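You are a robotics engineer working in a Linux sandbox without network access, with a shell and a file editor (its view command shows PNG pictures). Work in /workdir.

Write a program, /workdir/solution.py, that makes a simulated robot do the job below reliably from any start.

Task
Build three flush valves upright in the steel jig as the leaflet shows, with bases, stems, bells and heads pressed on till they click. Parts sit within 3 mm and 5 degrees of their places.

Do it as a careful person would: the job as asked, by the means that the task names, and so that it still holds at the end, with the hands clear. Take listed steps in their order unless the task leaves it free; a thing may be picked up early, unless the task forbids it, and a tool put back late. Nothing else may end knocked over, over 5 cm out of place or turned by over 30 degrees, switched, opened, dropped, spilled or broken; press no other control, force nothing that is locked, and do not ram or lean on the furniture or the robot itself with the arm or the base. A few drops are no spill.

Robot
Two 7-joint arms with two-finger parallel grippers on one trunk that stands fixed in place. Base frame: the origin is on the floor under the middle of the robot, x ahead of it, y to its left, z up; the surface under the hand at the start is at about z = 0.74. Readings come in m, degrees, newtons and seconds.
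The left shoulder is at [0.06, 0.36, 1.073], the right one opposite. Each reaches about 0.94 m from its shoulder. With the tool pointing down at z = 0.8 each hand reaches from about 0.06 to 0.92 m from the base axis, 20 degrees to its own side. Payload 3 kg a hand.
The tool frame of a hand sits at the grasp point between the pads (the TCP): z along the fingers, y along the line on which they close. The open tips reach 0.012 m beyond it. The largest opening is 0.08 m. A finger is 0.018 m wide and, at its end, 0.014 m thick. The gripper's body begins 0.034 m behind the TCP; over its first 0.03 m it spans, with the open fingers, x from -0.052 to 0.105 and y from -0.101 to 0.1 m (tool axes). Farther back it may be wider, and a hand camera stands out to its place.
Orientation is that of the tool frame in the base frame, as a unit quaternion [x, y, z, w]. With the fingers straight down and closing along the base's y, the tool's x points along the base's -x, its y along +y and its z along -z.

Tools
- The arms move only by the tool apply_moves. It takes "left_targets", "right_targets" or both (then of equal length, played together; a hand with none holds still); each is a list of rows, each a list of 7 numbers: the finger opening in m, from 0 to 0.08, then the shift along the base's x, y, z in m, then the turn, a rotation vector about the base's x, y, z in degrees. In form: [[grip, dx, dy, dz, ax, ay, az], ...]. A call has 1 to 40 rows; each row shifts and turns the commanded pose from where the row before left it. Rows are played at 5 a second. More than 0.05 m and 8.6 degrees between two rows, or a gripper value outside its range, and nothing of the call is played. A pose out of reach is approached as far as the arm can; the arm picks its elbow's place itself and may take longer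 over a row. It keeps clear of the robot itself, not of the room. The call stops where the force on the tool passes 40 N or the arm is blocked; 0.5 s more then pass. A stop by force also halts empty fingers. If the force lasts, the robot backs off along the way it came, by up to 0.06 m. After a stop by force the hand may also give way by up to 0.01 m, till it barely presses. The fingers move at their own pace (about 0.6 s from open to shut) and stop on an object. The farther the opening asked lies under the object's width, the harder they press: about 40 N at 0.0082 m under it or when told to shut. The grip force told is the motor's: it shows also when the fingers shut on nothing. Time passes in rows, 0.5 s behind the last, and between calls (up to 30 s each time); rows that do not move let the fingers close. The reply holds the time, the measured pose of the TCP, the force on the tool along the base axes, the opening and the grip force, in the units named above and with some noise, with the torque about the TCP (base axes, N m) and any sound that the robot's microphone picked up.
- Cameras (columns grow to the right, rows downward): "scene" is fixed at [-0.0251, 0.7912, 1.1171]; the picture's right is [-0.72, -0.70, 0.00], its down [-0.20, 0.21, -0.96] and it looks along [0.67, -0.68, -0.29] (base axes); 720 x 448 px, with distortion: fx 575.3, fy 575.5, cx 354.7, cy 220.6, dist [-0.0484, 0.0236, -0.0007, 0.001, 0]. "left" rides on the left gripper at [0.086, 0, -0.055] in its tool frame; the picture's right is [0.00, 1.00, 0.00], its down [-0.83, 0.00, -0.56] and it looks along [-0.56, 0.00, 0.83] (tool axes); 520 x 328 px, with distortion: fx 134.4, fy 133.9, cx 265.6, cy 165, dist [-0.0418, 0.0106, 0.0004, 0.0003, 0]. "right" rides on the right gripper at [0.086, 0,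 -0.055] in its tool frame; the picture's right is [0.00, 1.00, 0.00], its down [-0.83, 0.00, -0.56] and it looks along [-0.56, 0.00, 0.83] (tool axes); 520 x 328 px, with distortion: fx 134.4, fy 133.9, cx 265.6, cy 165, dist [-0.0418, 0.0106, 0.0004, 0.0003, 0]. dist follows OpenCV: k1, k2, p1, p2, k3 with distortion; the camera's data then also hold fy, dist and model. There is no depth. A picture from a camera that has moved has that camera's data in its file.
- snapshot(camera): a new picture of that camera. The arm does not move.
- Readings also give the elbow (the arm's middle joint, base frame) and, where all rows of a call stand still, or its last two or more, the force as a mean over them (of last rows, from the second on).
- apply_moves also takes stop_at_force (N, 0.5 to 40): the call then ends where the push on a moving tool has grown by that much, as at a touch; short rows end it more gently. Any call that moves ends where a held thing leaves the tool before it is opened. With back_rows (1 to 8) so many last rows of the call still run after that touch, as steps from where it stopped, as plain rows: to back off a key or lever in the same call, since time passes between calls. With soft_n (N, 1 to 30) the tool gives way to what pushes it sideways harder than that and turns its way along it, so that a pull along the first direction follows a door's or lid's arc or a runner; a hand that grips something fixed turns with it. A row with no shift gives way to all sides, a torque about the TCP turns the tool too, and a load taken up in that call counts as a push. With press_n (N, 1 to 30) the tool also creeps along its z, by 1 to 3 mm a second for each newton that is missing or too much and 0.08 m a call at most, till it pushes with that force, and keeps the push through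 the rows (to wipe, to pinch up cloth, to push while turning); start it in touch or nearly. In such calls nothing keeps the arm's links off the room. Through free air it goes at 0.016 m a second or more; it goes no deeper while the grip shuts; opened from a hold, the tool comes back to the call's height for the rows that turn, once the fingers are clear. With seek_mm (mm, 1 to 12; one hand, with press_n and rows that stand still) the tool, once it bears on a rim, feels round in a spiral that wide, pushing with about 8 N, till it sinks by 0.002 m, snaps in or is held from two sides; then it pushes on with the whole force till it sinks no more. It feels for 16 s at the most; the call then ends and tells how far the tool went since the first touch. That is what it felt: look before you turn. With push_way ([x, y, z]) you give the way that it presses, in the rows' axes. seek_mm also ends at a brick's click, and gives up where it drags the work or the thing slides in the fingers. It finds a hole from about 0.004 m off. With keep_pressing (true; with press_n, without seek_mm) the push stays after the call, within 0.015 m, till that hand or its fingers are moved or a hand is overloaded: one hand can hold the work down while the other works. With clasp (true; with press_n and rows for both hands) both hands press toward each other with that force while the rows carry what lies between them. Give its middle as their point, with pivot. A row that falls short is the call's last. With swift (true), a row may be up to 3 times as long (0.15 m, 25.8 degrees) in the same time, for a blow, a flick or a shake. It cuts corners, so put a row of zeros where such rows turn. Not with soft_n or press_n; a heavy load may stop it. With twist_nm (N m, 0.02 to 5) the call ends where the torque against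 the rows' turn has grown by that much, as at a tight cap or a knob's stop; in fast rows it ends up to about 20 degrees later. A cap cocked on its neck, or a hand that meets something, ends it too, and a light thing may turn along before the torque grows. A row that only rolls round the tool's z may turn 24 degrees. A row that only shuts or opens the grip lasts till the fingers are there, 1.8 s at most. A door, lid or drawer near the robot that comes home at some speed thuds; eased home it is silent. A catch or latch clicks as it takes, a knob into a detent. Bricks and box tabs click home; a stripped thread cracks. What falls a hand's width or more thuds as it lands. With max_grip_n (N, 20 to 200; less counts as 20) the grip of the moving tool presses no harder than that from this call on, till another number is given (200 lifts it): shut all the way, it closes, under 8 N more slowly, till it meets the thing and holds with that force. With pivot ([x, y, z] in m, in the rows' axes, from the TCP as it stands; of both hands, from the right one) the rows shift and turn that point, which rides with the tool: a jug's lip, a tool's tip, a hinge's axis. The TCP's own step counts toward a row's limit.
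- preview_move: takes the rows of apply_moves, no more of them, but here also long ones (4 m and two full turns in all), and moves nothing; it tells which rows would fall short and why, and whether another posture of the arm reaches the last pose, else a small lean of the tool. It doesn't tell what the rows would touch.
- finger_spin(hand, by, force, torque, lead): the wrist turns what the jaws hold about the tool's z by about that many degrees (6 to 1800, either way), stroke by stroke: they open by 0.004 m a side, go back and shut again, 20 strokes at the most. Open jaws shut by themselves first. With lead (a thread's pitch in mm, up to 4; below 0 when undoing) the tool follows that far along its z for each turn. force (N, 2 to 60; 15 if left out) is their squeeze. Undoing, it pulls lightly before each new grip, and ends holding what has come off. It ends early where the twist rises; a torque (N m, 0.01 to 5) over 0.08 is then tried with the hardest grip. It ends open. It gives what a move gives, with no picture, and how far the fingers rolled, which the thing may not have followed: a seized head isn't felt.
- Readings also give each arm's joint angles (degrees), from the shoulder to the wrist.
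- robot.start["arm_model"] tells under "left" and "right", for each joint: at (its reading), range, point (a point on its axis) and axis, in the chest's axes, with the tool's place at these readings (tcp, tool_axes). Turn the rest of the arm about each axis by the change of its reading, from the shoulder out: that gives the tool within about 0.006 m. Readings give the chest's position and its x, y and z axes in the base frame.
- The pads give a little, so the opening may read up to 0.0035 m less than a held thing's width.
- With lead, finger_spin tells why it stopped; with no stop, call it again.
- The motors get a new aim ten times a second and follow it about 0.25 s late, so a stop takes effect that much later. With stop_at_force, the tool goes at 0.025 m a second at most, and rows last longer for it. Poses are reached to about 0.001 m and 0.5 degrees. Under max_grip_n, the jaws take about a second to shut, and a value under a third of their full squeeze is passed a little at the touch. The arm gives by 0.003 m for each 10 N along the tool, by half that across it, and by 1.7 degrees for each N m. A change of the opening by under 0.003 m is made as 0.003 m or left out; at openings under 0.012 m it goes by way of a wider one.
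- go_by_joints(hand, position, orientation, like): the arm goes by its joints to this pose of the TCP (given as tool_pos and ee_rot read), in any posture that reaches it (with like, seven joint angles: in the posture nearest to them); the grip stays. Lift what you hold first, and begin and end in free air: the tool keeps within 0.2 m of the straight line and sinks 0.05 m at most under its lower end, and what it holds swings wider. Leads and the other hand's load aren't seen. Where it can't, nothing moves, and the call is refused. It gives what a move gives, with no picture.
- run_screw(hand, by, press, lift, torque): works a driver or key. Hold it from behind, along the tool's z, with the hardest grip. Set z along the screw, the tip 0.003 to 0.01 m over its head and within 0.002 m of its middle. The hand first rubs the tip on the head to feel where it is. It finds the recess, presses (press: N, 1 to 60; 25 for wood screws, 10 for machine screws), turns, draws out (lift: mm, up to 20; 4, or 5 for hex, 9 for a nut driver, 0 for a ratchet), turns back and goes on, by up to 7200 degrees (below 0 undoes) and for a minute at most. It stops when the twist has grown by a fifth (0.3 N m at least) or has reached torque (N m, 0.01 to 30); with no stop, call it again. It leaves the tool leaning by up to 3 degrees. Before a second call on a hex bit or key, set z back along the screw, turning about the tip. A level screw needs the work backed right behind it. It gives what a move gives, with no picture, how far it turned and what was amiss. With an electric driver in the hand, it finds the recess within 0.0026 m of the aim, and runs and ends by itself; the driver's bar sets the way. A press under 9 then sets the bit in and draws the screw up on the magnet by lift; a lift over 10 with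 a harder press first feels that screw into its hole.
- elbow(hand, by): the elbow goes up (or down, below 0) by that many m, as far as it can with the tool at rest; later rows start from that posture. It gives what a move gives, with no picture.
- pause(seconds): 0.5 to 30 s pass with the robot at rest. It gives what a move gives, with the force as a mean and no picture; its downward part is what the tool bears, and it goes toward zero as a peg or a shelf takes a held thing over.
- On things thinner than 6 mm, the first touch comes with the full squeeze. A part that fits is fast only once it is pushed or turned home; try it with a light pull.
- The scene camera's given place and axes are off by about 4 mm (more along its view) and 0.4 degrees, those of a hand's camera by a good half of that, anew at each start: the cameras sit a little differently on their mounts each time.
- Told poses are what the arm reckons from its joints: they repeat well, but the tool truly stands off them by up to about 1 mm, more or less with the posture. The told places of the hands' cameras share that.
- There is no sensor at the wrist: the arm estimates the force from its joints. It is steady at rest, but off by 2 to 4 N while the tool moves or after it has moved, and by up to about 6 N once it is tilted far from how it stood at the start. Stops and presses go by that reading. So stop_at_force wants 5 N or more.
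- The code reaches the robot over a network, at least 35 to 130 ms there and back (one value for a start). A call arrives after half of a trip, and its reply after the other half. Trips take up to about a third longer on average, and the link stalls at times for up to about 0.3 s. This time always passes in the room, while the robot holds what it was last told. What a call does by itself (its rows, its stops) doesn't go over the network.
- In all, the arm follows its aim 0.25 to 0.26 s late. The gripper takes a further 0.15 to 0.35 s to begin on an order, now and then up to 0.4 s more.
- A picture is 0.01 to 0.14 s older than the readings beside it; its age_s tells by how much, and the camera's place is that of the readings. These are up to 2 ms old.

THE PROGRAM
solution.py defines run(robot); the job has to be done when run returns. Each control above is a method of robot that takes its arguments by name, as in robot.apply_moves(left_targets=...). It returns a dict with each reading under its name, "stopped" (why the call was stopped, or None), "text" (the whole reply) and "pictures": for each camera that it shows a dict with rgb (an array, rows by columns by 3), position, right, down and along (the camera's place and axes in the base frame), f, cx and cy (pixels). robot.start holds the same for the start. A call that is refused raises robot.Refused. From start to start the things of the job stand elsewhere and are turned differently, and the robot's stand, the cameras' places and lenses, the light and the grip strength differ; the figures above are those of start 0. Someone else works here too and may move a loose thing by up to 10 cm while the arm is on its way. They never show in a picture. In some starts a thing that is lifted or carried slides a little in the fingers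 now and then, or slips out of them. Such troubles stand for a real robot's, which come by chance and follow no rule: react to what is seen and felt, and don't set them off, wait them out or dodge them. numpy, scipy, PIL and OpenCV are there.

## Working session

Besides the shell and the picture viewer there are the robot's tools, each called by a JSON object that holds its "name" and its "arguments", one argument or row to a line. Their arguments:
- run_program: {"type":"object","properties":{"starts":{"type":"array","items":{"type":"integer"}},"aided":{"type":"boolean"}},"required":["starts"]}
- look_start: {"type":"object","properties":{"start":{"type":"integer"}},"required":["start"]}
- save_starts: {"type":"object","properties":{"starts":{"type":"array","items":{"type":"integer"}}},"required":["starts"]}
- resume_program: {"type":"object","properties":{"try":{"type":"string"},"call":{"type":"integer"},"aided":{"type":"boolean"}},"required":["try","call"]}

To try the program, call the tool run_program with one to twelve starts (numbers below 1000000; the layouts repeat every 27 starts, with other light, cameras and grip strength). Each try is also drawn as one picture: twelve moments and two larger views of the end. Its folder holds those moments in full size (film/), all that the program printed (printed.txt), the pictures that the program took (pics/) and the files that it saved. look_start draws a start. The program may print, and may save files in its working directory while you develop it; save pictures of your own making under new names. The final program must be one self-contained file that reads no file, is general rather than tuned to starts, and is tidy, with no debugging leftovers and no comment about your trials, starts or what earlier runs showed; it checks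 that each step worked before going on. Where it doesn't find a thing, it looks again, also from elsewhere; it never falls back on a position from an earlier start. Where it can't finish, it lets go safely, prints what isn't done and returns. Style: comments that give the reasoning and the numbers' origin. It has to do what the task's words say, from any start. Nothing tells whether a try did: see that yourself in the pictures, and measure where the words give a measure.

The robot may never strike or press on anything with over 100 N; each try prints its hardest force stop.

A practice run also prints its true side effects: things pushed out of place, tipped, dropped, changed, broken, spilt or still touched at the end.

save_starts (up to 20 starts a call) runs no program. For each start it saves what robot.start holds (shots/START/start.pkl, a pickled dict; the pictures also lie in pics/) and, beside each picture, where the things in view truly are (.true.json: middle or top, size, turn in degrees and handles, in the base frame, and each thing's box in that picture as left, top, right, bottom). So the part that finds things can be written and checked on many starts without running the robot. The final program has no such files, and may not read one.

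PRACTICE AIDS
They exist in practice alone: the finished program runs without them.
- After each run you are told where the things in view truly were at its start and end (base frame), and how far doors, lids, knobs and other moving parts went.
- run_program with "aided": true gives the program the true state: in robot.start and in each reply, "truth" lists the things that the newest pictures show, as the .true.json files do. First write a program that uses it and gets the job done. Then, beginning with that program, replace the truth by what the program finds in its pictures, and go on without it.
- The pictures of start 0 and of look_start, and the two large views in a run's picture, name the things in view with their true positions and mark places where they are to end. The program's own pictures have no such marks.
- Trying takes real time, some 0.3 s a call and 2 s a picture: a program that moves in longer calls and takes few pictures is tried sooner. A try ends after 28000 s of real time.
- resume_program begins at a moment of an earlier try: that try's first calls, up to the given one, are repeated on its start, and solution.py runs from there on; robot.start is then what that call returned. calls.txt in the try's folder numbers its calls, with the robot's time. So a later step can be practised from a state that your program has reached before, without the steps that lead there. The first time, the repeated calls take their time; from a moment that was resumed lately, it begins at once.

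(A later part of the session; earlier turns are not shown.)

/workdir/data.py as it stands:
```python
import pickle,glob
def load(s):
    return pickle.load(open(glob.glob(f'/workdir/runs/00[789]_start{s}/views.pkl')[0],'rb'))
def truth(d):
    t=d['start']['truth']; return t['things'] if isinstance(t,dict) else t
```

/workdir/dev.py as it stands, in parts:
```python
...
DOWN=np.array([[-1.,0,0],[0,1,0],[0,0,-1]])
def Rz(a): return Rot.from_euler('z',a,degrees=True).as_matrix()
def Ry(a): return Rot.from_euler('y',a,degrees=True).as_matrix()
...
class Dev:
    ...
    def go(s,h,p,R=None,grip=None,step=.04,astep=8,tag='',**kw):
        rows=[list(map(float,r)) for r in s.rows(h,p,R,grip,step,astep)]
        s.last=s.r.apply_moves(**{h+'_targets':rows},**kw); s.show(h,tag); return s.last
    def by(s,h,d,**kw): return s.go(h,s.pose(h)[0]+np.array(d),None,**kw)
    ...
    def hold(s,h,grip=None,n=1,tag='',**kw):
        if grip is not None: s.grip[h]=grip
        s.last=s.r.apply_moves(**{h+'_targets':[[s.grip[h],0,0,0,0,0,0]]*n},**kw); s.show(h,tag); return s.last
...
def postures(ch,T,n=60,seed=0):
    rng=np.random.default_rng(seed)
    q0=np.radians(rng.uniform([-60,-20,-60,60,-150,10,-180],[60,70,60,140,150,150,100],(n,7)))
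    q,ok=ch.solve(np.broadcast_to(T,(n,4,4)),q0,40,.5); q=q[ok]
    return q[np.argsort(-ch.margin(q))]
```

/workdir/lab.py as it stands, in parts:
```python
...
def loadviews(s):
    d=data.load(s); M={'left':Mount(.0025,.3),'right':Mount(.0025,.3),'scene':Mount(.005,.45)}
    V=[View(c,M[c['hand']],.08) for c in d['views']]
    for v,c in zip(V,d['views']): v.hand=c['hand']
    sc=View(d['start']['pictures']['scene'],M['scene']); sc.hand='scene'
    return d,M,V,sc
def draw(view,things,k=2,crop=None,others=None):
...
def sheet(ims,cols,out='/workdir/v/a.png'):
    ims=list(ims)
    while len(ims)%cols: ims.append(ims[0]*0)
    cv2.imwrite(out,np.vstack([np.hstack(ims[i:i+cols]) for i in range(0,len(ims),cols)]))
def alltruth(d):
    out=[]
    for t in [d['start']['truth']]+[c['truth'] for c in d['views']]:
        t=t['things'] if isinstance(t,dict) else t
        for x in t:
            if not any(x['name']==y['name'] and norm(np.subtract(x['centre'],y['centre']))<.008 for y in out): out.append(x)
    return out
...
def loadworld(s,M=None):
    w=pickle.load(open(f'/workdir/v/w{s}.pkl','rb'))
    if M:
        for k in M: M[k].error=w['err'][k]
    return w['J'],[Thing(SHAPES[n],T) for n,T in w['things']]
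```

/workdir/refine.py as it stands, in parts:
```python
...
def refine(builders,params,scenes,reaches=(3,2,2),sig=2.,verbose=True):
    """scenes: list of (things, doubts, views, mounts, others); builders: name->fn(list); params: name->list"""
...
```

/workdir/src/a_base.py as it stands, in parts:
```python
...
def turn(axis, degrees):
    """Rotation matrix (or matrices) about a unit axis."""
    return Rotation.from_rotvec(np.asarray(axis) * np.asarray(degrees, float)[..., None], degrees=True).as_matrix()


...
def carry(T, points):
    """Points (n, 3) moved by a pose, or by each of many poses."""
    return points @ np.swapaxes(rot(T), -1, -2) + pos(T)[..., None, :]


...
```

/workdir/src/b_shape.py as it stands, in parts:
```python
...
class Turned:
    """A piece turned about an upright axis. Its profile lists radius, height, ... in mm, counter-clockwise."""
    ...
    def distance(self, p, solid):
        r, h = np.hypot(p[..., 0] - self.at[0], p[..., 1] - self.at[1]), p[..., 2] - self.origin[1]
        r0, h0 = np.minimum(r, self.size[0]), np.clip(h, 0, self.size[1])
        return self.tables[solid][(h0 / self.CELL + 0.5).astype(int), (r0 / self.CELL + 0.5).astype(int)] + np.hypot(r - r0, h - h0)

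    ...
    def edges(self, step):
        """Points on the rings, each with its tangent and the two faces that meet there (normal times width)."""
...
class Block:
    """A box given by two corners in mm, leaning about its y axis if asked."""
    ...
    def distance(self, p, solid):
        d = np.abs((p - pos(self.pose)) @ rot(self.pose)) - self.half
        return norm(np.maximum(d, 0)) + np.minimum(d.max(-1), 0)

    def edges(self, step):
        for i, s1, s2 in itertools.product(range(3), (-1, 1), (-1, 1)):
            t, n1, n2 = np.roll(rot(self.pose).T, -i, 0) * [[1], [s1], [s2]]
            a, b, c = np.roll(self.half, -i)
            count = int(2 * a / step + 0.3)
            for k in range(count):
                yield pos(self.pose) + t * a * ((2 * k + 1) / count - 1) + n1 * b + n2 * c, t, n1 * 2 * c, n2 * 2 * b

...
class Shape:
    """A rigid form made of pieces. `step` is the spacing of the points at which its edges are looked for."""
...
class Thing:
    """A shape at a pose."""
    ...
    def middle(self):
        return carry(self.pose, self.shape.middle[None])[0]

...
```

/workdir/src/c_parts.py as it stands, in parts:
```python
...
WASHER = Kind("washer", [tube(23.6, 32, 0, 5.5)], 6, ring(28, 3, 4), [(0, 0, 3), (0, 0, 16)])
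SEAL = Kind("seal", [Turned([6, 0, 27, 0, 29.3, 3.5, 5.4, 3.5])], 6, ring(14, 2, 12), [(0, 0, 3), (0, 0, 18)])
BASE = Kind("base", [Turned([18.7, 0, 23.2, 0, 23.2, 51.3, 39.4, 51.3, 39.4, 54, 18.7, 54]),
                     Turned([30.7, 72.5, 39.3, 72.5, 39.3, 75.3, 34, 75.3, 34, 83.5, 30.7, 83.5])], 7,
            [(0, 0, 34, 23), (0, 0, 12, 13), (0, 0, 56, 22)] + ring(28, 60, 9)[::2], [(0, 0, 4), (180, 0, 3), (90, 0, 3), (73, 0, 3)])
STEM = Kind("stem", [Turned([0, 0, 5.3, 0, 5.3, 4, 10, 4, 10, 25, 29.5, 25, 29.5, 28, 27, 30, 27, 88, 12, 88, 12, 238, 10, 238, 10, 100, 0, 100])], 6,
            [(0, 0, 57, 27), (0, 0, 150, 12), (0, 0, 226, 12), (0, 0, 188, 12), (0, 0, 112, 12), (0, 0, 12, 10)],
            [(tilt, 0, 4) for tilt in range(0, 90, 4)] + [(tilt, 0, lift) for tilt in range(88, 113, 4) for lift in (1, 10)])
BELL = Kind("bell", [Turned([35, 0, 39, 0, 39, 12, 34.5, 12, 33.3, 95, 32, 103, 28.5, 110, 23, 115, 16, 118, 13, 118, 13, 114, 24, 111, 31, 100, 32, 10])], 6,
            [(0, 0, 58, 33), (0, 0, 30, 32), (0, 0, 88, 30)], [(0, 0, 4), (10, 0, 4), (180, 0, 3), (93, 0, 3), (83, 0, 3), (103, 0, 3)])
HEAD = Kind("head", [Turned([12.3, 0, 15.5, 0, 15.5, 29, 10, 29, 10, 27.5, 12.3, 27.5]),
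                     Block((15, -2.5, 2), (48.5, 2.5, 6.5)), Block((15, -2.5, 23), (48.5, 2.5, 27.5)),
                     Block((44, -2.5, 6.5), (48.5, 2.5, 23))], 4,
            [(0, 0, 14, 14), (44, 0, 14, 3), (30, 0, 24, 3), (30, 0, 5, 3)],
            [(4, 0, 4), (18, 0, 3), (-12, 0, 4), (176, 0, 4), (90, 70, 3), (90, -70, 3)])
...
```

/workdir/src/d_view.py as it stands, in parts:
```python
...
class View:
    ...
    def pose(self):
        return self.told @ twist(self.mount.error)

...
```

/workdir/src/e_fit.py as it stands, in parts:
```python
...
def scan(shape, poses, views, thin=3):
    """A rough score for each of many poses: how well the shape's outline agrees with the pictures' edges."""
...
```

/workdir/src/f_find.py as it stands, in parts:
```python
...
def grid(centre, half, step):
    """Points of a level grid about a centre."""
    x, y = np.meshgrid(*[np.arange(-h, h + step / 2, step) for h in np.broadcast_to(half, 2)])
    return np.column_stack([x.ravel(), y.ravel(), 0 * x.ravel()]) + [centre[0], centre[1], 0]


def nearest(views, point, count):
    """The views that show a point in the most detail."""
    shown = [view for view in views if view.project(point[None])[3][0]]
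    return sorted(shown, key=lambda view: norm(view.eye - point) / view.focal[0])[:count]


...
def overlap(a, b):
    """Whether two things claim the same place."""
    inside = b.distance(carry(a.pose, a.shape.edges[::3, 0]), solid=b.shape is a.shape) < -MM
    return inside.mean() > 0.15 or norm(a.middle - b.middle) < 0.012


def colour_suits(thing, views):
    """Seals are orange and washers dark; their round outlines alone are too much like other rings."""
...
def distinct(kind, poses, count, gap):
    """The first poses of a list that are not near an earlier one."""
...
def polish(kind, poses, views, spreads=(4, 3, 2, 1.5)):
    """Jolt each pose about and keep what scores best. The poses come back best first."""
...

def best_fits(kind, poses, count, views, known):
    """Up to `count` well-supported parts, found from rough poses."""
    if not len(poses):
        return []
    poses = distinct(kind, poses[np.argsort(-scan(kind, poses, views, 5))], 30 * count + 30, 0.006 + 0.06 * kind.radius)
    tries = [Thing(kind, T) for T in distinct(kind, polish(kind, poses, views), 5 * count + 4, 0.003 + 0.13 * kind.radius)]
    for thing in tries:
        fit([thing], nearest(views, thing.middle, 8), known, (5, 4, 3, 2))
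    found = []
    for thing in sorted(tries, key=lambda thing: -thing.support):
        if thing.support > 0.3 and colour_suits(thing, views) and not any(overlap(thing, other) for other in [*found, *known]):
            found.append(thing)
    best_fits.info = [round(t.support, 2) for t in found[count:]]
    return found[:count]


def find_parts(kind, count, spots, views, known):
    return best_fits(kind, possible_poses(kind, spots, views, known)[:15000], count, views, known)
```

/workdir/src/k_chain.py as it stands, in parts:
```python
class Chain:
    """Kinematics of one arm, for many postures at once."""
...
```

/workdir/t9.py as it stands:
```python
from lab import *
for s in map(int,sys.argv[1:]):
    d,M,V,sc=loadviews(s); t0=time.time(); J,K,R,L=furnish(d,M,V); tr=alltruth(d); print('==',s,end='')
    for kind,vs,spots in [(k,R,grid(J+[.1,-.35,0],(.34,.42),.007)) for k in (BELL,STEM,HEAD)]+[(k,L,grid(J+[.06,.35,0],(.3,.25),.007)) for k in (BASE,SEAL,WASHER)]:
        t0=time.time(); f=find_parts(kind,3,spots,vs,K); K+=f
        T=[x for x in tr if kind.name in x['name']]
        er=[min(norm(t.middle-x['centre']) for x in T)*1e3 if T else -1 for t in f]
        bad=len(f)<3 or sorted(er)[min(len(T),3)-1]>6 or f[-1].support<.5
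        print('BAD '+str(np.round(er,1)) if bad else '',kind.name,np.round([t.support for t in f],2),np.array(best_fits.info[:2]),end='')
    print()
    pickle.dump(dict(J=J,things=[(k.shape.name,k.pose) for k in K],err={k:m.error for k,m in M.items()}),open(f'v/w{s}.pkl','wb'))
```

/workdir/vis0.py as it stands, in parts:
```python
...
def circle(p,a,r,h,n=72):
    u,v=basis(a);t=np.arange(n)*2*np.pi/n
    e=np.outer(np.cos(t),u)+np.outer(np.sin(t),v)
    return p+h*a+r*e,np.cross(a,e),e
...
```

```bash
cd /workdir && python - <<'E'
s=open('src/f_find.py').read()
a=s.index("def best_fits("); b=s.index("def find_parts(")
s=s[:a]+'''def best_fits(kind, poses, count, views, known):
    """Up to `count` well-supported parts, found one after the other from rough poses."""
    poses, found = poses[np.argsort(-scan(kind, poses, views, 5))], []
    for _ in range(count + 3):
        if not len(poses) or sum(thing.support > 0.58 for thing in found) >= count:
            break
        rough = distinct(kind, poses, 30, 0.006 + 0.06 * kind.radius)
        tries = [Thing(kind, T) for T in distinct(kind, polish(kind, rough, views), 7, 0.003 + 0.1 * kind.radius)]
        for thing in tries:
            fit([thing], nearest(views, thing.middle, 8), known + found, (5, 4, 3, 2))
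        sound = [t for t in tries if t.support > 0.3 and colour_suits(t, views) and not any(overlap(t, other) for other in known + found)]
        best = max(sound, key=lambda thing: thing.support, default=None)
        found += [best] if best else []
        for thing in [best] if best else tries:
            poses = poses[np.mean(thing.distance(carry(poses, kind.core[:, :3])) < 6 * MM, 1) < 0.3]
    found.sort(key=lambda thing: -thing.support)
    best_fits.info = [round(t.support, 2) for t in found[count:]]
    return found[:count]


'''+s[b:]
s=s.replace('''solid=b.shape is a.shape) < -MM
    return inside.mean() > 0.15 or''','''solid=True) < -4 * MM
    return isinstance(b.shape, Kind) and inside.mean() > 0.15 or''')
open('src/f_find.py','w').write(s)
E
export OMP_NUM_THREADS=1 OPENBLAS_NUM_THREADS=1; time (python t9.py $(seq 0 13) > v/o1 & python t9.py $(seq 14 26) > v/o2; wait); cat v/o1 v/o2 | sed 's/0\././g'
```

```text
== 0 bell [.72 .64 .63] [] stem [.64 .63 .58] [] head [.71 .69 .69] [] base [.68 .67 .67] [] seal [.82 .81 .79] [] washer [.78 .76 .76] []
== 1 bell [.78 .76 .72] [] stem [.7  .67 .64] [] head [.8  .79 .76] [] base [.69 .69 .67] []BAD [.5 .6] seal [.84 .81] [] washer [.84 .83 .81] []
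== 2 bell [.73 .71 .7 ] [] stem [.68 .64 .53] [.37] head [.76 .73 .73] [] base [.59 .56 .56] [.4  .37]BAD [1.7 1.3] seal [.73 .71] [] washer [.72 .72 .7 ] []
== 3 bell [.77 .74 .7 ] [] stem [.7  .69 .64] [] head [.82 .76 .73] [] base [.69 .68 .68] []BAD [.7 1. ] seal [.85 .84] [] washer [.84 .83 .81] []
== 4 bell [.73 .69 .68] [] stem [.68 .63 .6 ] [] head [.75 .7  .69] [] base [.74 .72 .71] []BAD [.7 1.4] seal [.91 .9 ] [] washer [.83 .81 .79] []
== 5 bell [.67 .58 .57] [.37 .3 ] stem [.66 .57 .51] [.3] head [.68 .67 .66] [] base [.67 .66 .64] []BAD [.9 .5] seal [.82 .8 ] [] washer [.84 .84 .81] []
== 6 bell [.73 .66 .66] [] stem [.67 .59 .55] [] head [.73 .72 .72] [] base [.74 .74 .74] []BAD [1.2 2.4] seal [.89 .87] [] washer [.86 .86 .83] []
== 7 bell [.74 .72 .69] [] stem [.7  .65 .63] [] head [.77 .75 .75] [] base [.73 .71 .71] [] seal [.89 .88 .86] [] washer [.82 .81 .81] []
== 8 bell [.7  .69 .67] [] stem [.64 .58 .56] [.46] head [.73 .7  .68] [] base [.73 .72 .72] [] seal [.91 .9  .89] [] washer [.82 .82 .76] []
== 9 bell [.77 .76 .76] [] stem [.66 .66 .64] [] head [.84 .78 .77] [] base [.75 .74 .71] []BAD [.8 .9] seal [.91 .89] [] washer [.87 .85 .84] []
== 10 bell [.84 .78 .76] [] stem [.75 .73 .7 ] [] head [.82 .78 .78] [] base [.74 .73 .69] []BAD [1.1 .9] seal [.89 .88] [] washer [.81 .81 .79] []
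== 11 bell [.76 .7  .66] [] stem [.67 .6  .6 ] [] head [.74 .73 .72] [] base [.75 .75 .72] [] seal [.91 .88 .86] [] washer [.83 .81 .77] []
== 12 bell [.72 .7  .69] [] stem [.63 .6  .6 ] [] head [.77 .68 .64] [] base [.7  .69 .68] []BAD [2.1 2.9] seal [.86 .82] [] washer [.78 .77 .77] []
== 13 bell [.84 .77 .77] [] stem [.73 .72 .71] [] head [.8  .78 .76] []BAD [2.4 1.8 2. ] base [.49 .48 .45] [.31] seal [.71 .7  .66] [] washer [.59 .59 .56] []
== 14 bell [.76 .72 .68] [] stem [.72 .61 .58] [.37] head [.74 .69 .69] [] base [.63 .62 .6 ] [] seal [.75 .73 .71] [] washer [.76 .73 .71] []
== 15 bell [.67 .61 .6 ] []BAD [2.3 2.6 1.6] stem [.58 .54 .48] [.38] head [.74 .67 .66] [] base [.67 .66 .66] [] seal [.83 .81 .8 ] [] washer [.8  .76 .75] []
== 16 bell [.76 .74 .71] [] stem [.72 .67 .66] [] head [.8  .79 .79] [] base [.75 .74 .74] [] seal [.89 .89 .88] [] washer [.81 .8  .76] []
== 17 bell [.68 .66 .63] [] stem [.66 .63 .61] [] head [.73 .71 .68] [] base [.69 .69 .69] []BAD [1.5 2.2] seal [.84 .81] [] washer [.77 .76 .75] []
== 18 bell [.67 .66 .64] [] stem [.68 .64 .56] [] head [.73 .72 .71] [] base [.68 .67 .67] []BAD [.9 1.4] seal [.86 .83] [] washer [.79 .78 .77] []
== 19 bell [.75 .71 .7 ] [] stem [.74 .69 .69] [] head [.75 .75 .74] [] base [.61 .6  .58] [.35]BAD [1.8 2.4] seal [.77 .76] [] washer [.77 .76 .73] []
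== 20 bell [.79 .76 .71] [] stem [.76 .69 .65] [] head [.81 .81 .78] [] base [.66 .65 .65] [] seal [.84 .84 .79] [] washer [.81 .77 .76] []
== 21 bell [.72 .69 .67] [] stem [.63 .59 .56] [.43 .34] head [.73 .73 .72] [] base [.74 .73 .73] []BAD [1.2 .9] seal [.92 .89] [] washer [.83 .81 .81] []
== 22 bell [.74 .71 .69] [] stem [.66 .62 .6 ] [] head [.79 .73 .7 ] [] base [.72 .72 .69] [] seal [.83 .83 .81] [] washer [.78 .77 .75] []
== 23 bell [.76 .71 .71] [] stem [.73 .63 .55] [.31] head [.81 .76 .73] [] base [.71 .71 .7 ] []BAD [.6 .9] seal [.9  .88] [] washer [.84 .83 .8 ] []
== 24 bell [.68 .65 .64] [] stem [.72 .66 .65] [] head [.7  .7  .68] [] base [.61 .6  .59] [] seal [.75 .73 .72] []BAD [2.7 5.5 6.2] washer [.72 .65 .64] []
== 25 bell [.72 .67 .67] [] stem [.64 .58 .54] [.31] head [.69 .69 .68] [] base [.68 .66 .64] [] seal [.84 .83 .78] [] washer [.79 .75 .7 ] []
== 26 bell [.82 .74 .74] [] stem [.69 .67 .6 ] [] head [.84 .8  .79] [] base [.74 .7  .63] []BAD [1.4 1.3] seal [.92 .91] [] washer [.84 .83 .83] []
real	5m0.797s
user	9m37.634s
sys	0m1.794s
```

```bash
cd /workdir && sed -i 's/return isinstance(b.shape, Kind) and inside.mean() > 0.15 or norm(a.middle - b.middle) < 0.012/return isinstance(b.shape, Kind) and (inside.mean() > 0.15 or norm(a.middle - b.middle) < 0.012)/' src/f_find.py
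cat > t10.py <<'E'
from refine import *
B={'stem':lambda p:Shape('stem',[Turned([0,0,p[0],0,p[0],p[1],p[2],p[1],p[2],p[3],p[4],p[3],p[4],p[5],p[6],p[5]+1,p[6],p[7],p[8],p[7],p[8],p[9],p[10],p[9],p[10],100,0,100])],6),
 'bell':lambda p:Shape('bell',[Turned([p[0],0,p[1],0,p[1],p[2],p[3],p[2]+1,p[4],92,p[5],102,p[6],109,23,p[7],p[9]+3,p[8],p[9],p[8],p[9],114,24,109,30,98,32,10])],6),
 'head':lambda p:Shape('head',[Turned([p[0],0,p[1],0,p[1],p[2],p[3],p[2],p[3],p[2]-1.5,p[0],p[2]-1.5]),Block((15,-p[4],p[5]),(p[6],p[4],p[7])),Block((15,-p[4],p[8]),(p[6],p[4],p[9])),Block((p[10],-p[4],p[7]),(p[6],p[4],p[8]))],4)}
P={'stem':[5.3,4,10,25,29.5,28,27,88,12,238,10],'bell':[35,39,12,34.5,33.3,32,28.5,115,118,13],'head':[12.3,15.5,29,10,2.5,2,48.5,6.5,23,27.5,44]}
scenes=[]
for s in (3,7,10,13,16,20,23,26):
    d,M,V,sc=loadviews(s); J,K=loadworld(s,M)
    th=K[5:14]; scenes.append((K[:1]+th,[STANDING]+[FREE]*9,V[:21],[M['right']],K[1:5]))
refine(B,P,scenes,[3]*4+[2]*8,sig=1.5)
ims=[]
for th,_,V,M,K in scenes[2:4]+scenes[5:6]:
    for t in (th[1],th[2],th[4],th[5],th[7],th[8]): ims.append(draw(nearest(V,t.middle,3)[1],th,3 if t.shape.name!='head' else 6,(t.middle,130),th+K))
sheet(ims,6)
E
python t10.py
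```

```text
stem 0.683 5.4 4.1 10.1 25.4 29.6 26.9 26.9 86.6 11.8 237.5 9.3
bell 0.841 37.1 39.0 12.7 34.7 33.9 33.3 30.4 115.6 118.8 12.2
head 0.816 11.0 15.6 27.5 9.8 2.6 1.9 47.6 3.8 24.2 25.9 44.9
stem 0.684 5.4 4.1 10.1 25.5 29.6 26.4 26.9 86.4 11.8 237.7 9.3
bell 0.841 37.4 39.0 12.7 34.7 33.9 33.4 30.4 115.6 118.8 12.2
head 0.824 10.3 15.6 27.5 9.8 2.6 1.7 47.5 3.8 24.0 25.9 45.0
stem 0.685 5.4 4.2 10.1 25.5 29.7 25.9 26.9 86.3 11.8 237.7 9.4
bell 0.841 37.5 39.0 12.7 34.7 33.9 33.4 30.4 115.6 118.8 12.2
head 0.825 10.2 15.6 27.6 9.8 2.6 1.7 47.5 3.8 24.0 25.9 45.0
```

View /workdir/v/a.png

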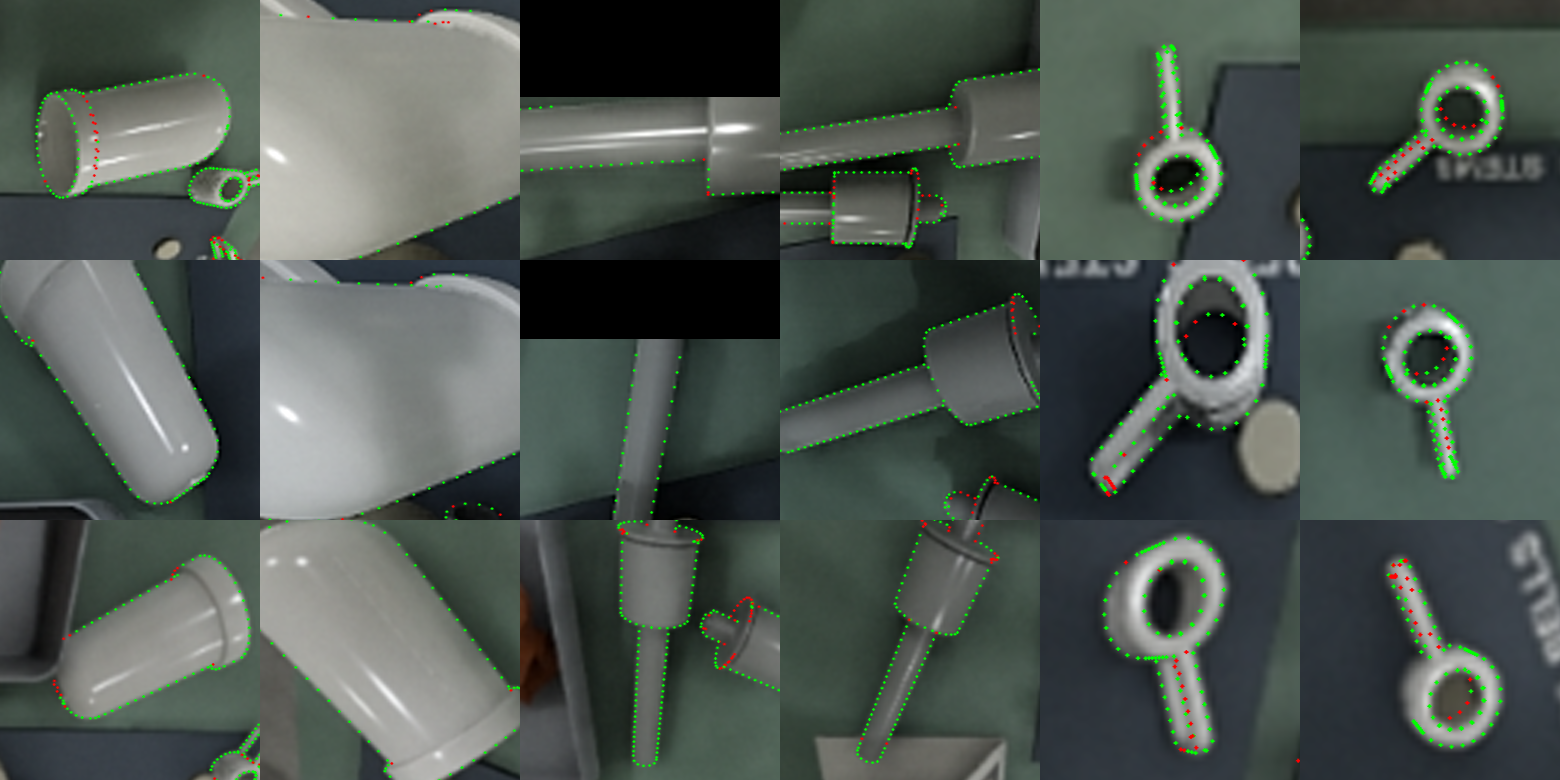

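```bash
cd /workdir && python - <<'E'
s=open('src/c_parts.py').read()
s=s.replace("[Turned([0, 0, 5.3, 0, 5.3, 4, 10, 4, 10, 25, 29.5, 25, 29.5, 28, 27, 30, 27, 88, 12, 88, 12, 238, 10, 238, 10, 100, 0, 100])], 6,","[Turned([0, 0, 5.4, 0, 5.4, 4, 10, 4, 10, 25.3, 29.6, 25.3, 29.6, 27, 27, 28, 27, 86.5, 11.9, 86.5,\n                             11.9, 238, 9.4, 238, 9.4, 100, 0, 100])], 6,")
s=s.replace("[Turned([35, 0, 39, 0, 39, 12, 34.5, 12, 33.3, 95, 32, 103, 28.5, 110, 23, 115, 16, 118, 13, 118, 13, 114, 24, 111, 31, 100, 32, 10])], 6,","[Turned([37, 0, 39, 0, 39, 12.5, 34.6, 13.5, 33.7, 92, 33.1, 102, 30.2, 109, 23, 115.4, 15, 118.5,\n                             12.3, 118.5, 12.3, 114, 24, 109, 30, 98, 32, 10])], 6,")
s=s.replace("""[Turned([12.3, 0, 15.5, 0, 15.5, 29, 10, 29, 10, 27.5, 12.3, 27.5]),
                     Block((15, -2.5, 2), (48.5, 2.5, 6.5)), Block((15, -2.5, 23), (48.5, 2.5, 27.5)),
                     Block((44, -2.5, 6.5), (48.5, 2.5, 23))]""","""[Turned([12.2, 0.6, 15.6, 0.6, 15.6, 28.4, 9.8, 28.4, 9.8, 27, 12.2, 27]),
                     Block((15, -2.6, 2.4), (47.7, 2.6, 5)), Block((15, -2.6, 24), (47.7, 2.6, 26.6)),
                     Block((44.7, -2.6, 5), (47.7, 2.6, 24))]""")
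open('src/c_parts.py','w').write(s)
E
cat > t11.py <<'E'
from lab import *
for s in map(int,sys.argv[1:]):
    d,M,V,sc=loadviews(s); J,K=loadworld(s,M); tr=alltruth(d); t0=time.time()
    if sum(k.shape is SEAL for k in K)<3: K+=find_parts(SEAL,1,grid(J+[0,.32,0],.15,.007),V[21:27],K)
    out=[]
    for k in K:
        if k.shape is HEAD:
            f=Thing(HEAD,k.pose@pose([0,0,.029],turn(X,180))); vs=nearest(V[:16],k.middle,8); fit([f],vs,K[:11],(2,2)); fit([k],vs,K[:11],(2,2))
            if k.pose[2,2]<0: k.pose,f.pose,k.support,f.support=f.pose,k.pose,f.support,k.support
            out.append(round(k.support-f.support,2))
    R=[k for k in K if k.shape in (BELL,STEM,HEAD)]; L=[k for k in K if k.shape in (BASE,SEAL,WASHER)]
    for th,vs,m in ((R,[V[i] for i in (1,3,4,6,8,9,10,11,12,13,14,16,17,19)],'right'),(L,V[21:28]+V[28:29]+V[30:],'left')):
        fit([K[0]]+th,vs,K,(4,3,2),[STANDING]+[FREE]*len(th),[M[m]],thin=2)
    def err(th):
        e=[min((t.middle-x['centre'] for t in th if t.shape.name in x['name']),key=norm) for x in tr if any(t.shape.name in x['name'] for t in th)]
        e=np.array(e)*1e3; return np.round(np.r_[e.mean(0),np.abs(e).max()],1)
    print(s,err(R),err(L),out,round(time.time()-t0))
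    pickle.dump(dict(J=pos(K[0].pose),things=[(k.shape.name,k.pose) for k in K],err={k:m.error for k,m in M.items()}),open(f'v/w{s}.pkl','wb'))
E
export OMP_NUM_THREADS=1 OPENBLAS_NUM_THREADS=1; time (python t11.py $(seq 0 13) > v/o1 & python t11.py $(seq 14 26) > v/o2; wait); cat v/o1 v/o2 | sed 's/np.float64//g'
```

```text
0 [0.  0.6 0.6 1.5] [0.8 1.2 0.5 1.8] [(0.06), (0.05), (0.03)] 2
1 [-0.1 -0.6  1.2  2. ] [ 0.3  0.7 -0.2  1.6] [(0.07), (0.07), (0.07)] 2
2 [-0.2  0.6  0.6  1.4] [ 0.4 -0.8  0.4  2.6] [(0.06), (0.08), (0.07)] 2
3 [0.1 0.3 0.2 1.2] [ 0.6  0.2 -0.2  1.5] [(0.09), (0.06), (0.04)] 2
4 [-0.1 -0.7  1.   1.7] [-0.4  0.   0.9  2.1] [(0.07), (0.06), (0.06)] 2
5 [-0.7  0.4  0.4  2.2] [ 0.  -0.3  0.4  1.7] [(0.06), (0.06), (0.06)] 2
6 [-0.3  0.1 -0.   1.9] [-1.4  0.4  0.4  2. ] [(0.08), (0.06), (0.06)] 2
7 [ 0.2 -1.5  0.9  2.5] [-0.1  0.6  0.1  1.5] [(0.07), (0.07), (0.07)] 2
8 [0.1 0.4 0.5 1.5] [-0.5 -0.5  0.5  1.9] [(0.05), (0.05), (0.06)] 2
9 [-0.4  0.2  0.4  1.5] [0.2 0.2 0.5 1.7] [(0.08), (0.07), (0.07)] 2
10 [-1.1  0.3  0.7  2.8] [0.3 0.6 0.5 1.7] [(0.06), (0.07), (0.07)] 2
11 [1.  0.  1.2 1.9] [ 0.6 -1.3  0.   1.9] [(0.04), (0.07), (0.05)] 2
12 [-0.   0.6  0.4  3.1] [-1.2 -1.5  0.5  1.8] [(0.07), (0.06), (0.05)] 2
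13 [-0.2  0.3  0.5  1.9] [-0.9  0.9  0.2  3.5] [(0.06), (0.04), (0.05)] 2
14 [-0.8 -0.2 -0.   2.6] [0.9 0.6 0.1 1.9] [(0.08), (0.05), (0.08)] 2
15 [-0.3 -0.  -0.   2.1] [-0.6  1.   0.3  1.9] [(0.08), (0.06), (0.07)] 2
16 [-0.2 -1.1  0.8  1.5] [-1.1  0.4  0.2  1.5] [(0.07), (0.06), (0.06)] 2
17 [ 0.5 -0.2  3.5  4. ] [-1.7 -1.2  0.3  2. ] [(0.04), (0.03), (0.05)] 2
18 [-0.   1.5 -0.2  1.9] [-1.   0.4  0.3  1.8] [(0.05), (0.06), (0.04)] 2
19 [-1.  -0.7  0.6  3. ] [-1.3 -0.4 -0.4  2.1] [(0.04), (0.08), (0.06)] 2
20 [ 1.2 -1.   0.6  1.7] [-1.5 -1.3 -0.   1.9] [(0.08), (0.09), (0.09)] 2
21 [-0.1  0.1 -0.4  1.3] [-0.4  0.1  0.5  1.7] [(0.06), (0.07), (0.06)] 2
22 [ 1.1 -1.1 -0.2  1.7] [-0.3  0.3  0.3  1.7] [(0.06), (0.07), (0.04)] 2
23 [0.1 0.8 0.5 1.3] [ 0.5 -0.9  0.9  2.3] [(0.08), (0.08), (0.07)] 2
24 [ 0.1 -1.8  0.7  2.5] [-0.3  1.6 -0.   1.9] [(0.06), (0.06), (0.06)] 2
25 [ 0.8 -0.1  0.   1.6] [-1.1  0.4  0.3  2. ] [(0.08), (0.05), (0.06)] 1
26 [0.3 0.2 0.4 1.1] [-0.4 -1.   0.6  1.7] [(0.09), (0.09), (0.07)] 2
real	0m25.125s
user	0m46.930s
sys	0m0.751s
```

```bash
cd /workdir && cat >> lab.py <<'E'
def topmap(K,extra=(),k=330,label=''):
    im=np.full((int(.86*k),int(.92*k),3),40,np.uint8); J=pos(K[0].pose)
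    px=lambda p:np.c_[(J[1]+.2-p[:,1])*k,(J[0]+.52-p[:,0])*k].astype(np.int32)
    for t in sorted(K,key=lambda t:(isinstance(t.shape,Kind),t.middle[2])):
        col={'stem':(0,200,255),'bell':(255,255,255),'head':(255,100,255)}.get(t.shape.name,(110,110,110))
        if t.shape is STEM and t.pose[2,2]>.3: col=(0,0,255)
        if t.shape is BELL and t.pose[2,2]>.8: col=(255,200,100)
        pts=np.concatenate([e[0][None] for p in t.shape.pieces for e in p.edges(.003)]+[np.linspace([0,0,0],[0,0,t.shape.high[2]],60)])
        for u in px(carry(t.pose,pts)): cv2.circle(im,tuple(u),0,col)
    a=np.radians(np.arange(-90,90)); 
    for r in (.8,.89): cv2.polylines(im,[px(np.c_[.06+r*np.cos(a),-.36+r*np.sin(a)])],False,(0,120,0))
    for p,c in extra:
        for u in px(p): cv2.circle(im,tuple(u),0,c)
    cv2.putText(im,label,(2,14),0,.5,(0,255,0)); return im
E
cat > t7.py <<'E'
from lab import *
sheet([topmap(loadworld(s)[1],label=str(s))[:250] for s in range(27)],5)
E
python t7.py
```

```text
(no output)
```

View /workdir/v/a.png

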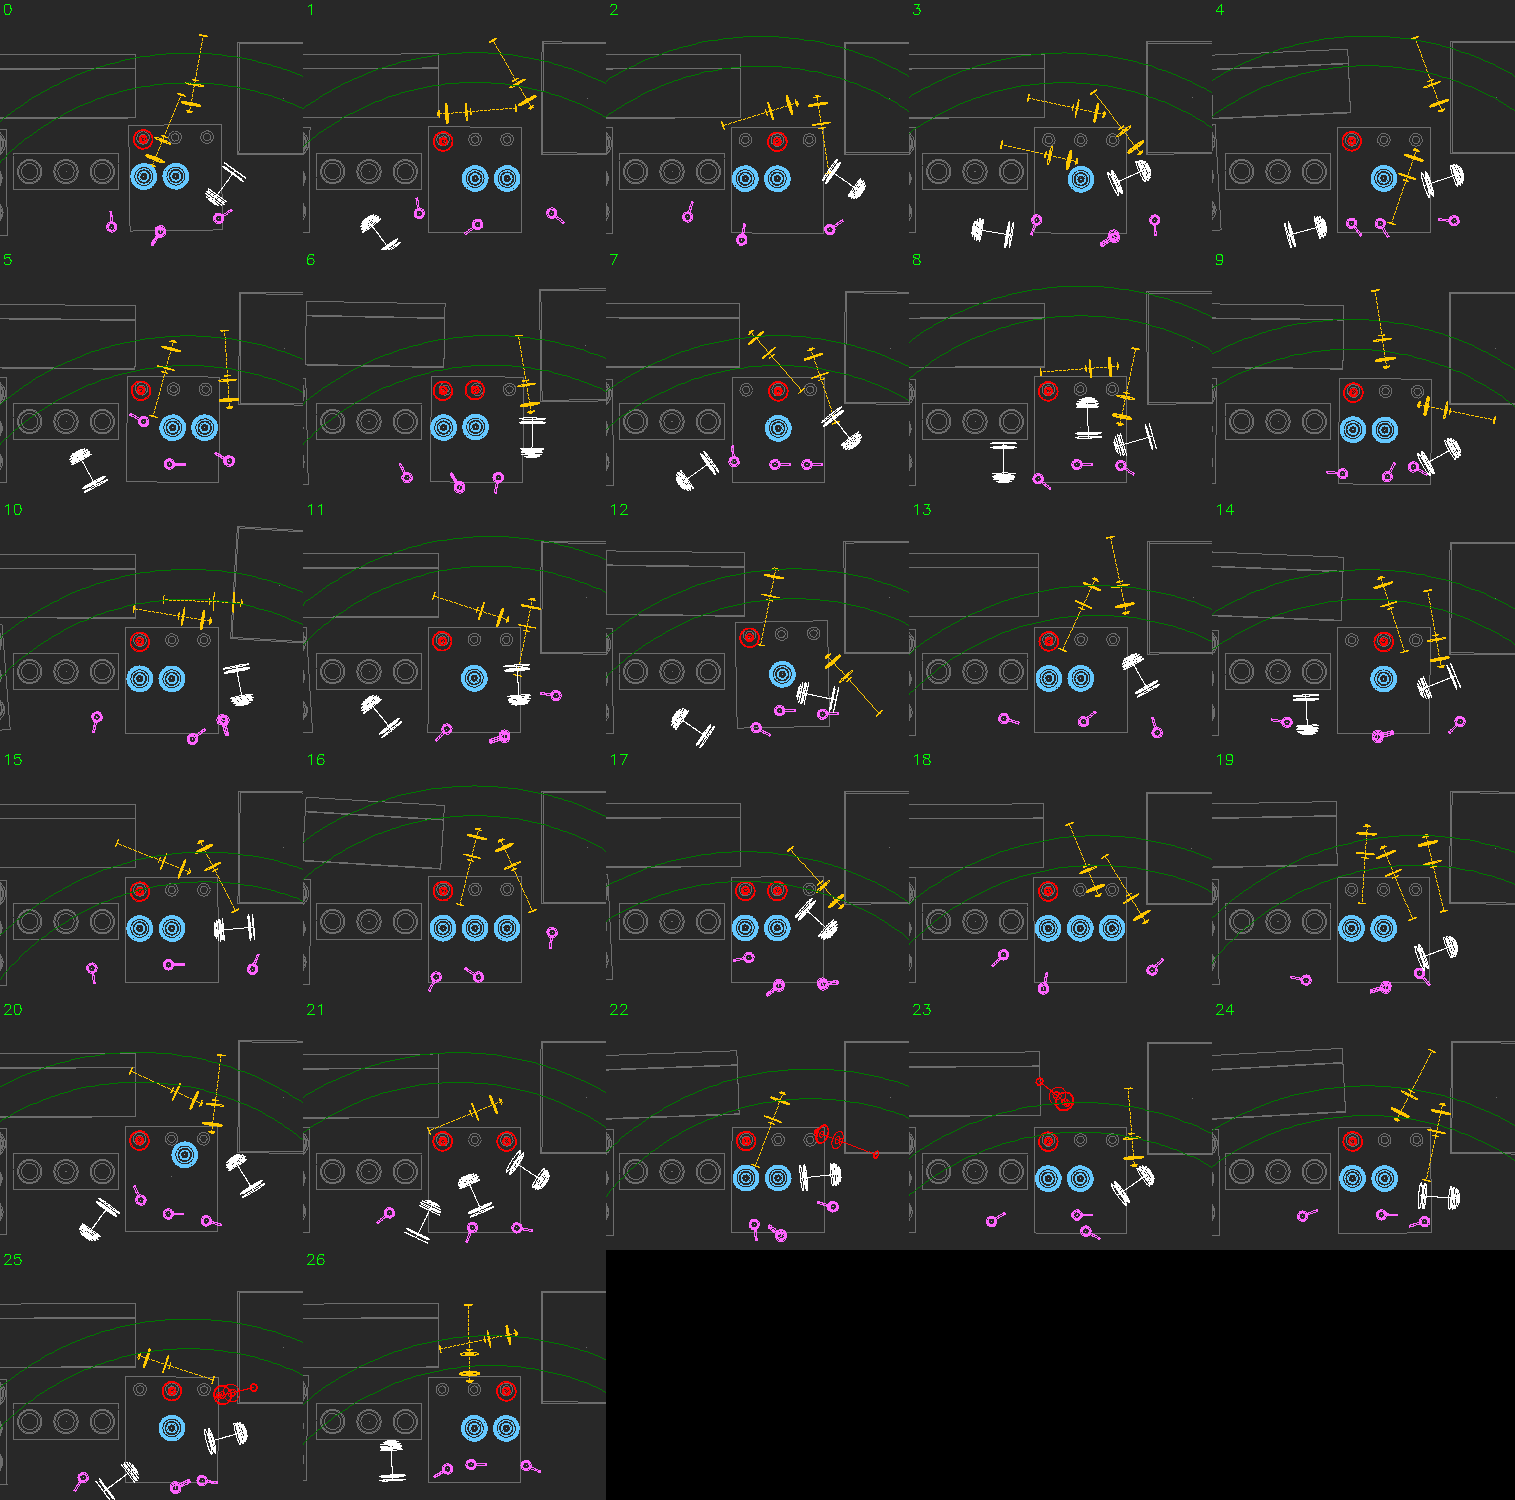

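```bash
cd /workdir && cat > solution.py <<'E'
import sys; sys.path.insert(0,'/workdir')
exec(open('/workdir/dev.py').read())
def run(robot):
    np.set_printoptions(precision=3,suppress=True,linewidth=200)
    d=Dev(robot); d.verbose=False; st=robot.start; h='right'
    ch=Chain(st['arm_model'][h],np.array(st['chest position'])); print(st['arm_model'][h]['range'])
    Q=lambda: np.array(d.last[h+'_joint angles'])
    d.go(h,[.45,-.36,1.2],DOWN)
    for p,az,phi in (([.55,-.3,1.15],60,65),([.55,-.3,1.15],-60,65),([.55,-.3,1.15],0,65),([.6,-.2,1.15],240,-80),([.85,-.3,1.12],0,40)):
        R=Rz(az)@Ry(-phi)@DOWN; T=pose(p,R); qs=postures(ch,T,100)
        if not len(qs): print('none',az,phi); continue
        for q in (qs[0],qs[len(qs)//2]):
            t=d.last['clock']
            try: d.last=robot.go_by_joints(hand=h,position=p,orientation=list(Rot.from_matrix(R).as_quat()),like=list(np.degrees(q)))
            except robot.Refused as e: print('refused',e); continue
            print(az,phi,'like',np.degrees(q).round(),'got',(Q()-np.degrees(q)).round(),'t',round(d.last['clock']-t,1),np.round((d.pose(h)[0]-p)*1e3,1),d.last['stopped'])
            q0=Q(); d.hold(h,n=5); q1=Q(); d.by(h,[0,0,-.04],step=.01); q2=Q(); d.by(h,[0,0,.04],step=.01); print('    still',(q1-q0).round(),'down',(q2-q0).round(),'up',(Q()-q0).round())
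    print(d.last['text'][:300])
E
echo
```

```text
(no output)
```

{"name": "run_program", "arguments": {
  "starts": [0],
  "aided": true
}}

```text
start 0: the program ran to its end; ended at 92 s after 41 calls; force stops 0; side effects: none; picture: runs/023_start0/film.png
truly, at the start (base frame, m): outlet washer middle [0.467, 0.427, 0.759], turned -90.0 degrees; disc seal middle [0.569, 0.427, 0.76], turned -90.0 degrees; outlet washer middle [0.467, 0.33, 0.759], turned -90.0 degrees; disc seal middle [0.569, 0.33, 0.76], turned -90.0 degrees; outlet washer middle [0.467, 0.233, 0.759], turned -90.0 degrees; disc seal middle [0.569, 0.233, 0.76], turned -90.0 degrees; outlet base middle [0.675, 0.427, 0.787], turned -90.0 degrees; overflow stem middle [0.689, -0.223, 0.866], turned -90.0 degrees; valve bell middle [0.576, -0.225, 0.805], turned -89.0 degrees; lifting head middle [0.44, -0.127, 0.754], turned 3.0 degrees; outlet base middle [0.675, 0.33, 0.787], turned -65.0 degrees; overflow stem middle [0.715, -0.295, 0.768], turned 34.0 degrees; valve bell middle [0.578, -0.322, 0.805], turned -49.0 degrees; lifting head middle [0.396, -0.266, 0.758], turned 148.0 degrees; outlet base middle [0.675, 0.233, 0.787], turned -40.0 degrees; overflow stem middle [0.888, -0.385, 0.763], turned -92.0 degrees
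truly, at the end (base frame, m): outlet washer middle [0.467, 0.427, 0.759], turned -90.0 degrees; disc seal middle [0.569, 0.427, 0.76], turned -90.0 degrees; outlet washer middle [0.467, 0.33, 0.759], turned -90.0 degrees; disc seal middle [0.569, 0.33, 0.76], turned -90.0 degrees; outlet washer middle [0.467, 0.233, 0.759], turned -90.0 degrees; disc seal middle [0.569, 0.233, 0.76], turned -90.0 degrees; outlet base middle [0.675, 0.427, 0.787], turned -90.0 degrees; overflow stem middle [0.689, -0.223, 0.866], turned -90.0 degrees; valve bell middle [0.576, -0.225, 0.805], turned -89.0 degrees; lifting head middle [0.44, -0.127, 0.754], turned 3.0 degrees; outlet base middle [0.675, 0.33, 0.787], turned -65.0 degrees; overflow stem middle [0.715, -0.295, 0.768], turned 34.0 degrees; valve bell middle [0.578, -0.322, 0.805], turned -49.0 degrees; lifting head middle [0.396, -0.266, 0.758], turned 148.0 degrees; outlet base middle [0.675, 0.233, 0.787], turned -40.0 degrees; overflow stem middle [0.888, -0.385, 0.763], turned -92.0 degrees
 179.0], [-209.0, 119.0]]
60 65 like [ -57.  -29.   41.  141.   89.   78. -115.] got [ 4.  2. -3. -0. -1. -2.  0.] t 3.5 [0.3 0.  0. ] None
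    still [0. 0. 0. 0. 0. 0. 0.] down [ 0.  4.  2.  2.  2. -4. -5.] up [ 0.  0. -0.  0. -0. -0.  0.]
60 65 like [  15.  -22.  -20.  142.   72.   52. -111.] got [-0.  0.  0. -0.  0.  0. -0.] t 2.7 [-0.1 -0.5 -0.4] None
    still [-0.  0.  0.  0.  0.  0.  0.] down [ 1.  3. -1.  2.  4. -0. -7.] up [-0.  0.  0. -0.  0.  0.  0.]
-60 65 like [-57. -54.  69. 140. -18.  40.  85.] got [ 0.  0. -0.  0.  0. -0. -0.] t 5.4 [0.3 0.  0.2] None
    still [ 0.  0.  0.  0.  0.  0. -0.] down [-2. -1.  5.  2.  0. -3.  4.] up [ 0.  0. -0.  0.  0.  0. -0.]
-60 65 like [ 119.   64. -108.  141.   -2.   38.   73.] got [-0.  2.  0.  0.  2. -0. -2.] t 8.1 [-0.3 -0.5  0.1] None
    still [0. 0. 0. 0. 0. 0. 0.] down [-1.  1.  5.  2.  2. -3.  3.] up [-0.  0.  0.  0.  1.  0. -1.]
0 65 like [-46. -43.  60. 145. 123.  12. -88.] got [-1. -1.  1.  0. -1.  1.  1.] t 7.0 [ 0.  -0.2 -0.5] None
    still [ 0.  0. -0.  0.  0.  0.  0.] down [-6. -4.  7.  2. 11.  5. -6.] up [-0. -0.  0.  0. -0.  0.  1.]
0 65 like [-10. -23.  22. 161.  14. -24.  -1.] got [ 0. -0. -0. -0.  1.  0. -0.] t 3.3 [-0.1 -0.1  0.2] None
    still [ 0.  0.  0. -0.  0.  0. -0.] down [-1.  7.  2.  2.  1. -9. -1.] up [ 0.  0.  0. -0.  0.  0. -0.]
240 -80 like [ 77. -28. -65. 136.  91.  33.  50.] got [-2.  2.  1. -0.  1.  2.  1.] t 3.1 [0.3 0.1 0.3] None
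    still [-0.  0.  0.  0.  0. -0. -0.] down [ 4.  4. -7.  1.  5.  5. -7.] up [-0. -0.  0.  0. -0. -0. -0.]
240 -80 like [-17. -11.  20. 137. 104.  60.  54.] got [ 2.  0. -2. -0. -0. -0. -0.] t 3.3 [-0.1  0.3  0.1] None
    still [ 0.  0. -0.  0.  0.  0.  0.] down [ 0.  4. -0.  1.  2.  0. -6.] up [ 0.  0. -1.  0. -0. -0.  0.]
0 40 like [-33.  35.  46.  88. -48.  32.  33.] got [ 0. -0. -1.  0.  1. -0. -1.] t 4.3 [ 0.4 -0.5 -0.1] None
    still [0. 0. 0. 0. 0. 0. 0.] down [ 2.  2. -4.  2. -3. -4.  3.] up [ 1. -0. -1.  0.  1. -0. -0.]
0 40 like [ 26.  28. -25.  90.  16.  24.  -5.] got [-1. -0.  2.  0. -1. -0.  1.] t 2.7 [-0.5  0.5  0.2] None
    still [-0.  0.  0. -0. -0.  0.  0.] down [-1.  2.  2.  2.  1. -5. -1.] up [-0.  0.  0. -0. -0.  0.  0.]
clock: 91.8
left_tool_pos: [0.5261, 0.165, 1.066]
left_ee_rot: [-0.002, 1.0, -0.001, 0.0]
left_wrist_force: [-0.5, 0.3, 1.2]
left_moment: [0.06, -0.02, 0.05]
left_finger_gap: 0.08
left_finger_force: 0.0
left_joint angles: [17.8, -6.9, 4.8, 127.3, 0.8, 59.5, 22.4]
left_elbow: [0.0999, 0.3399, 1.3968]
```

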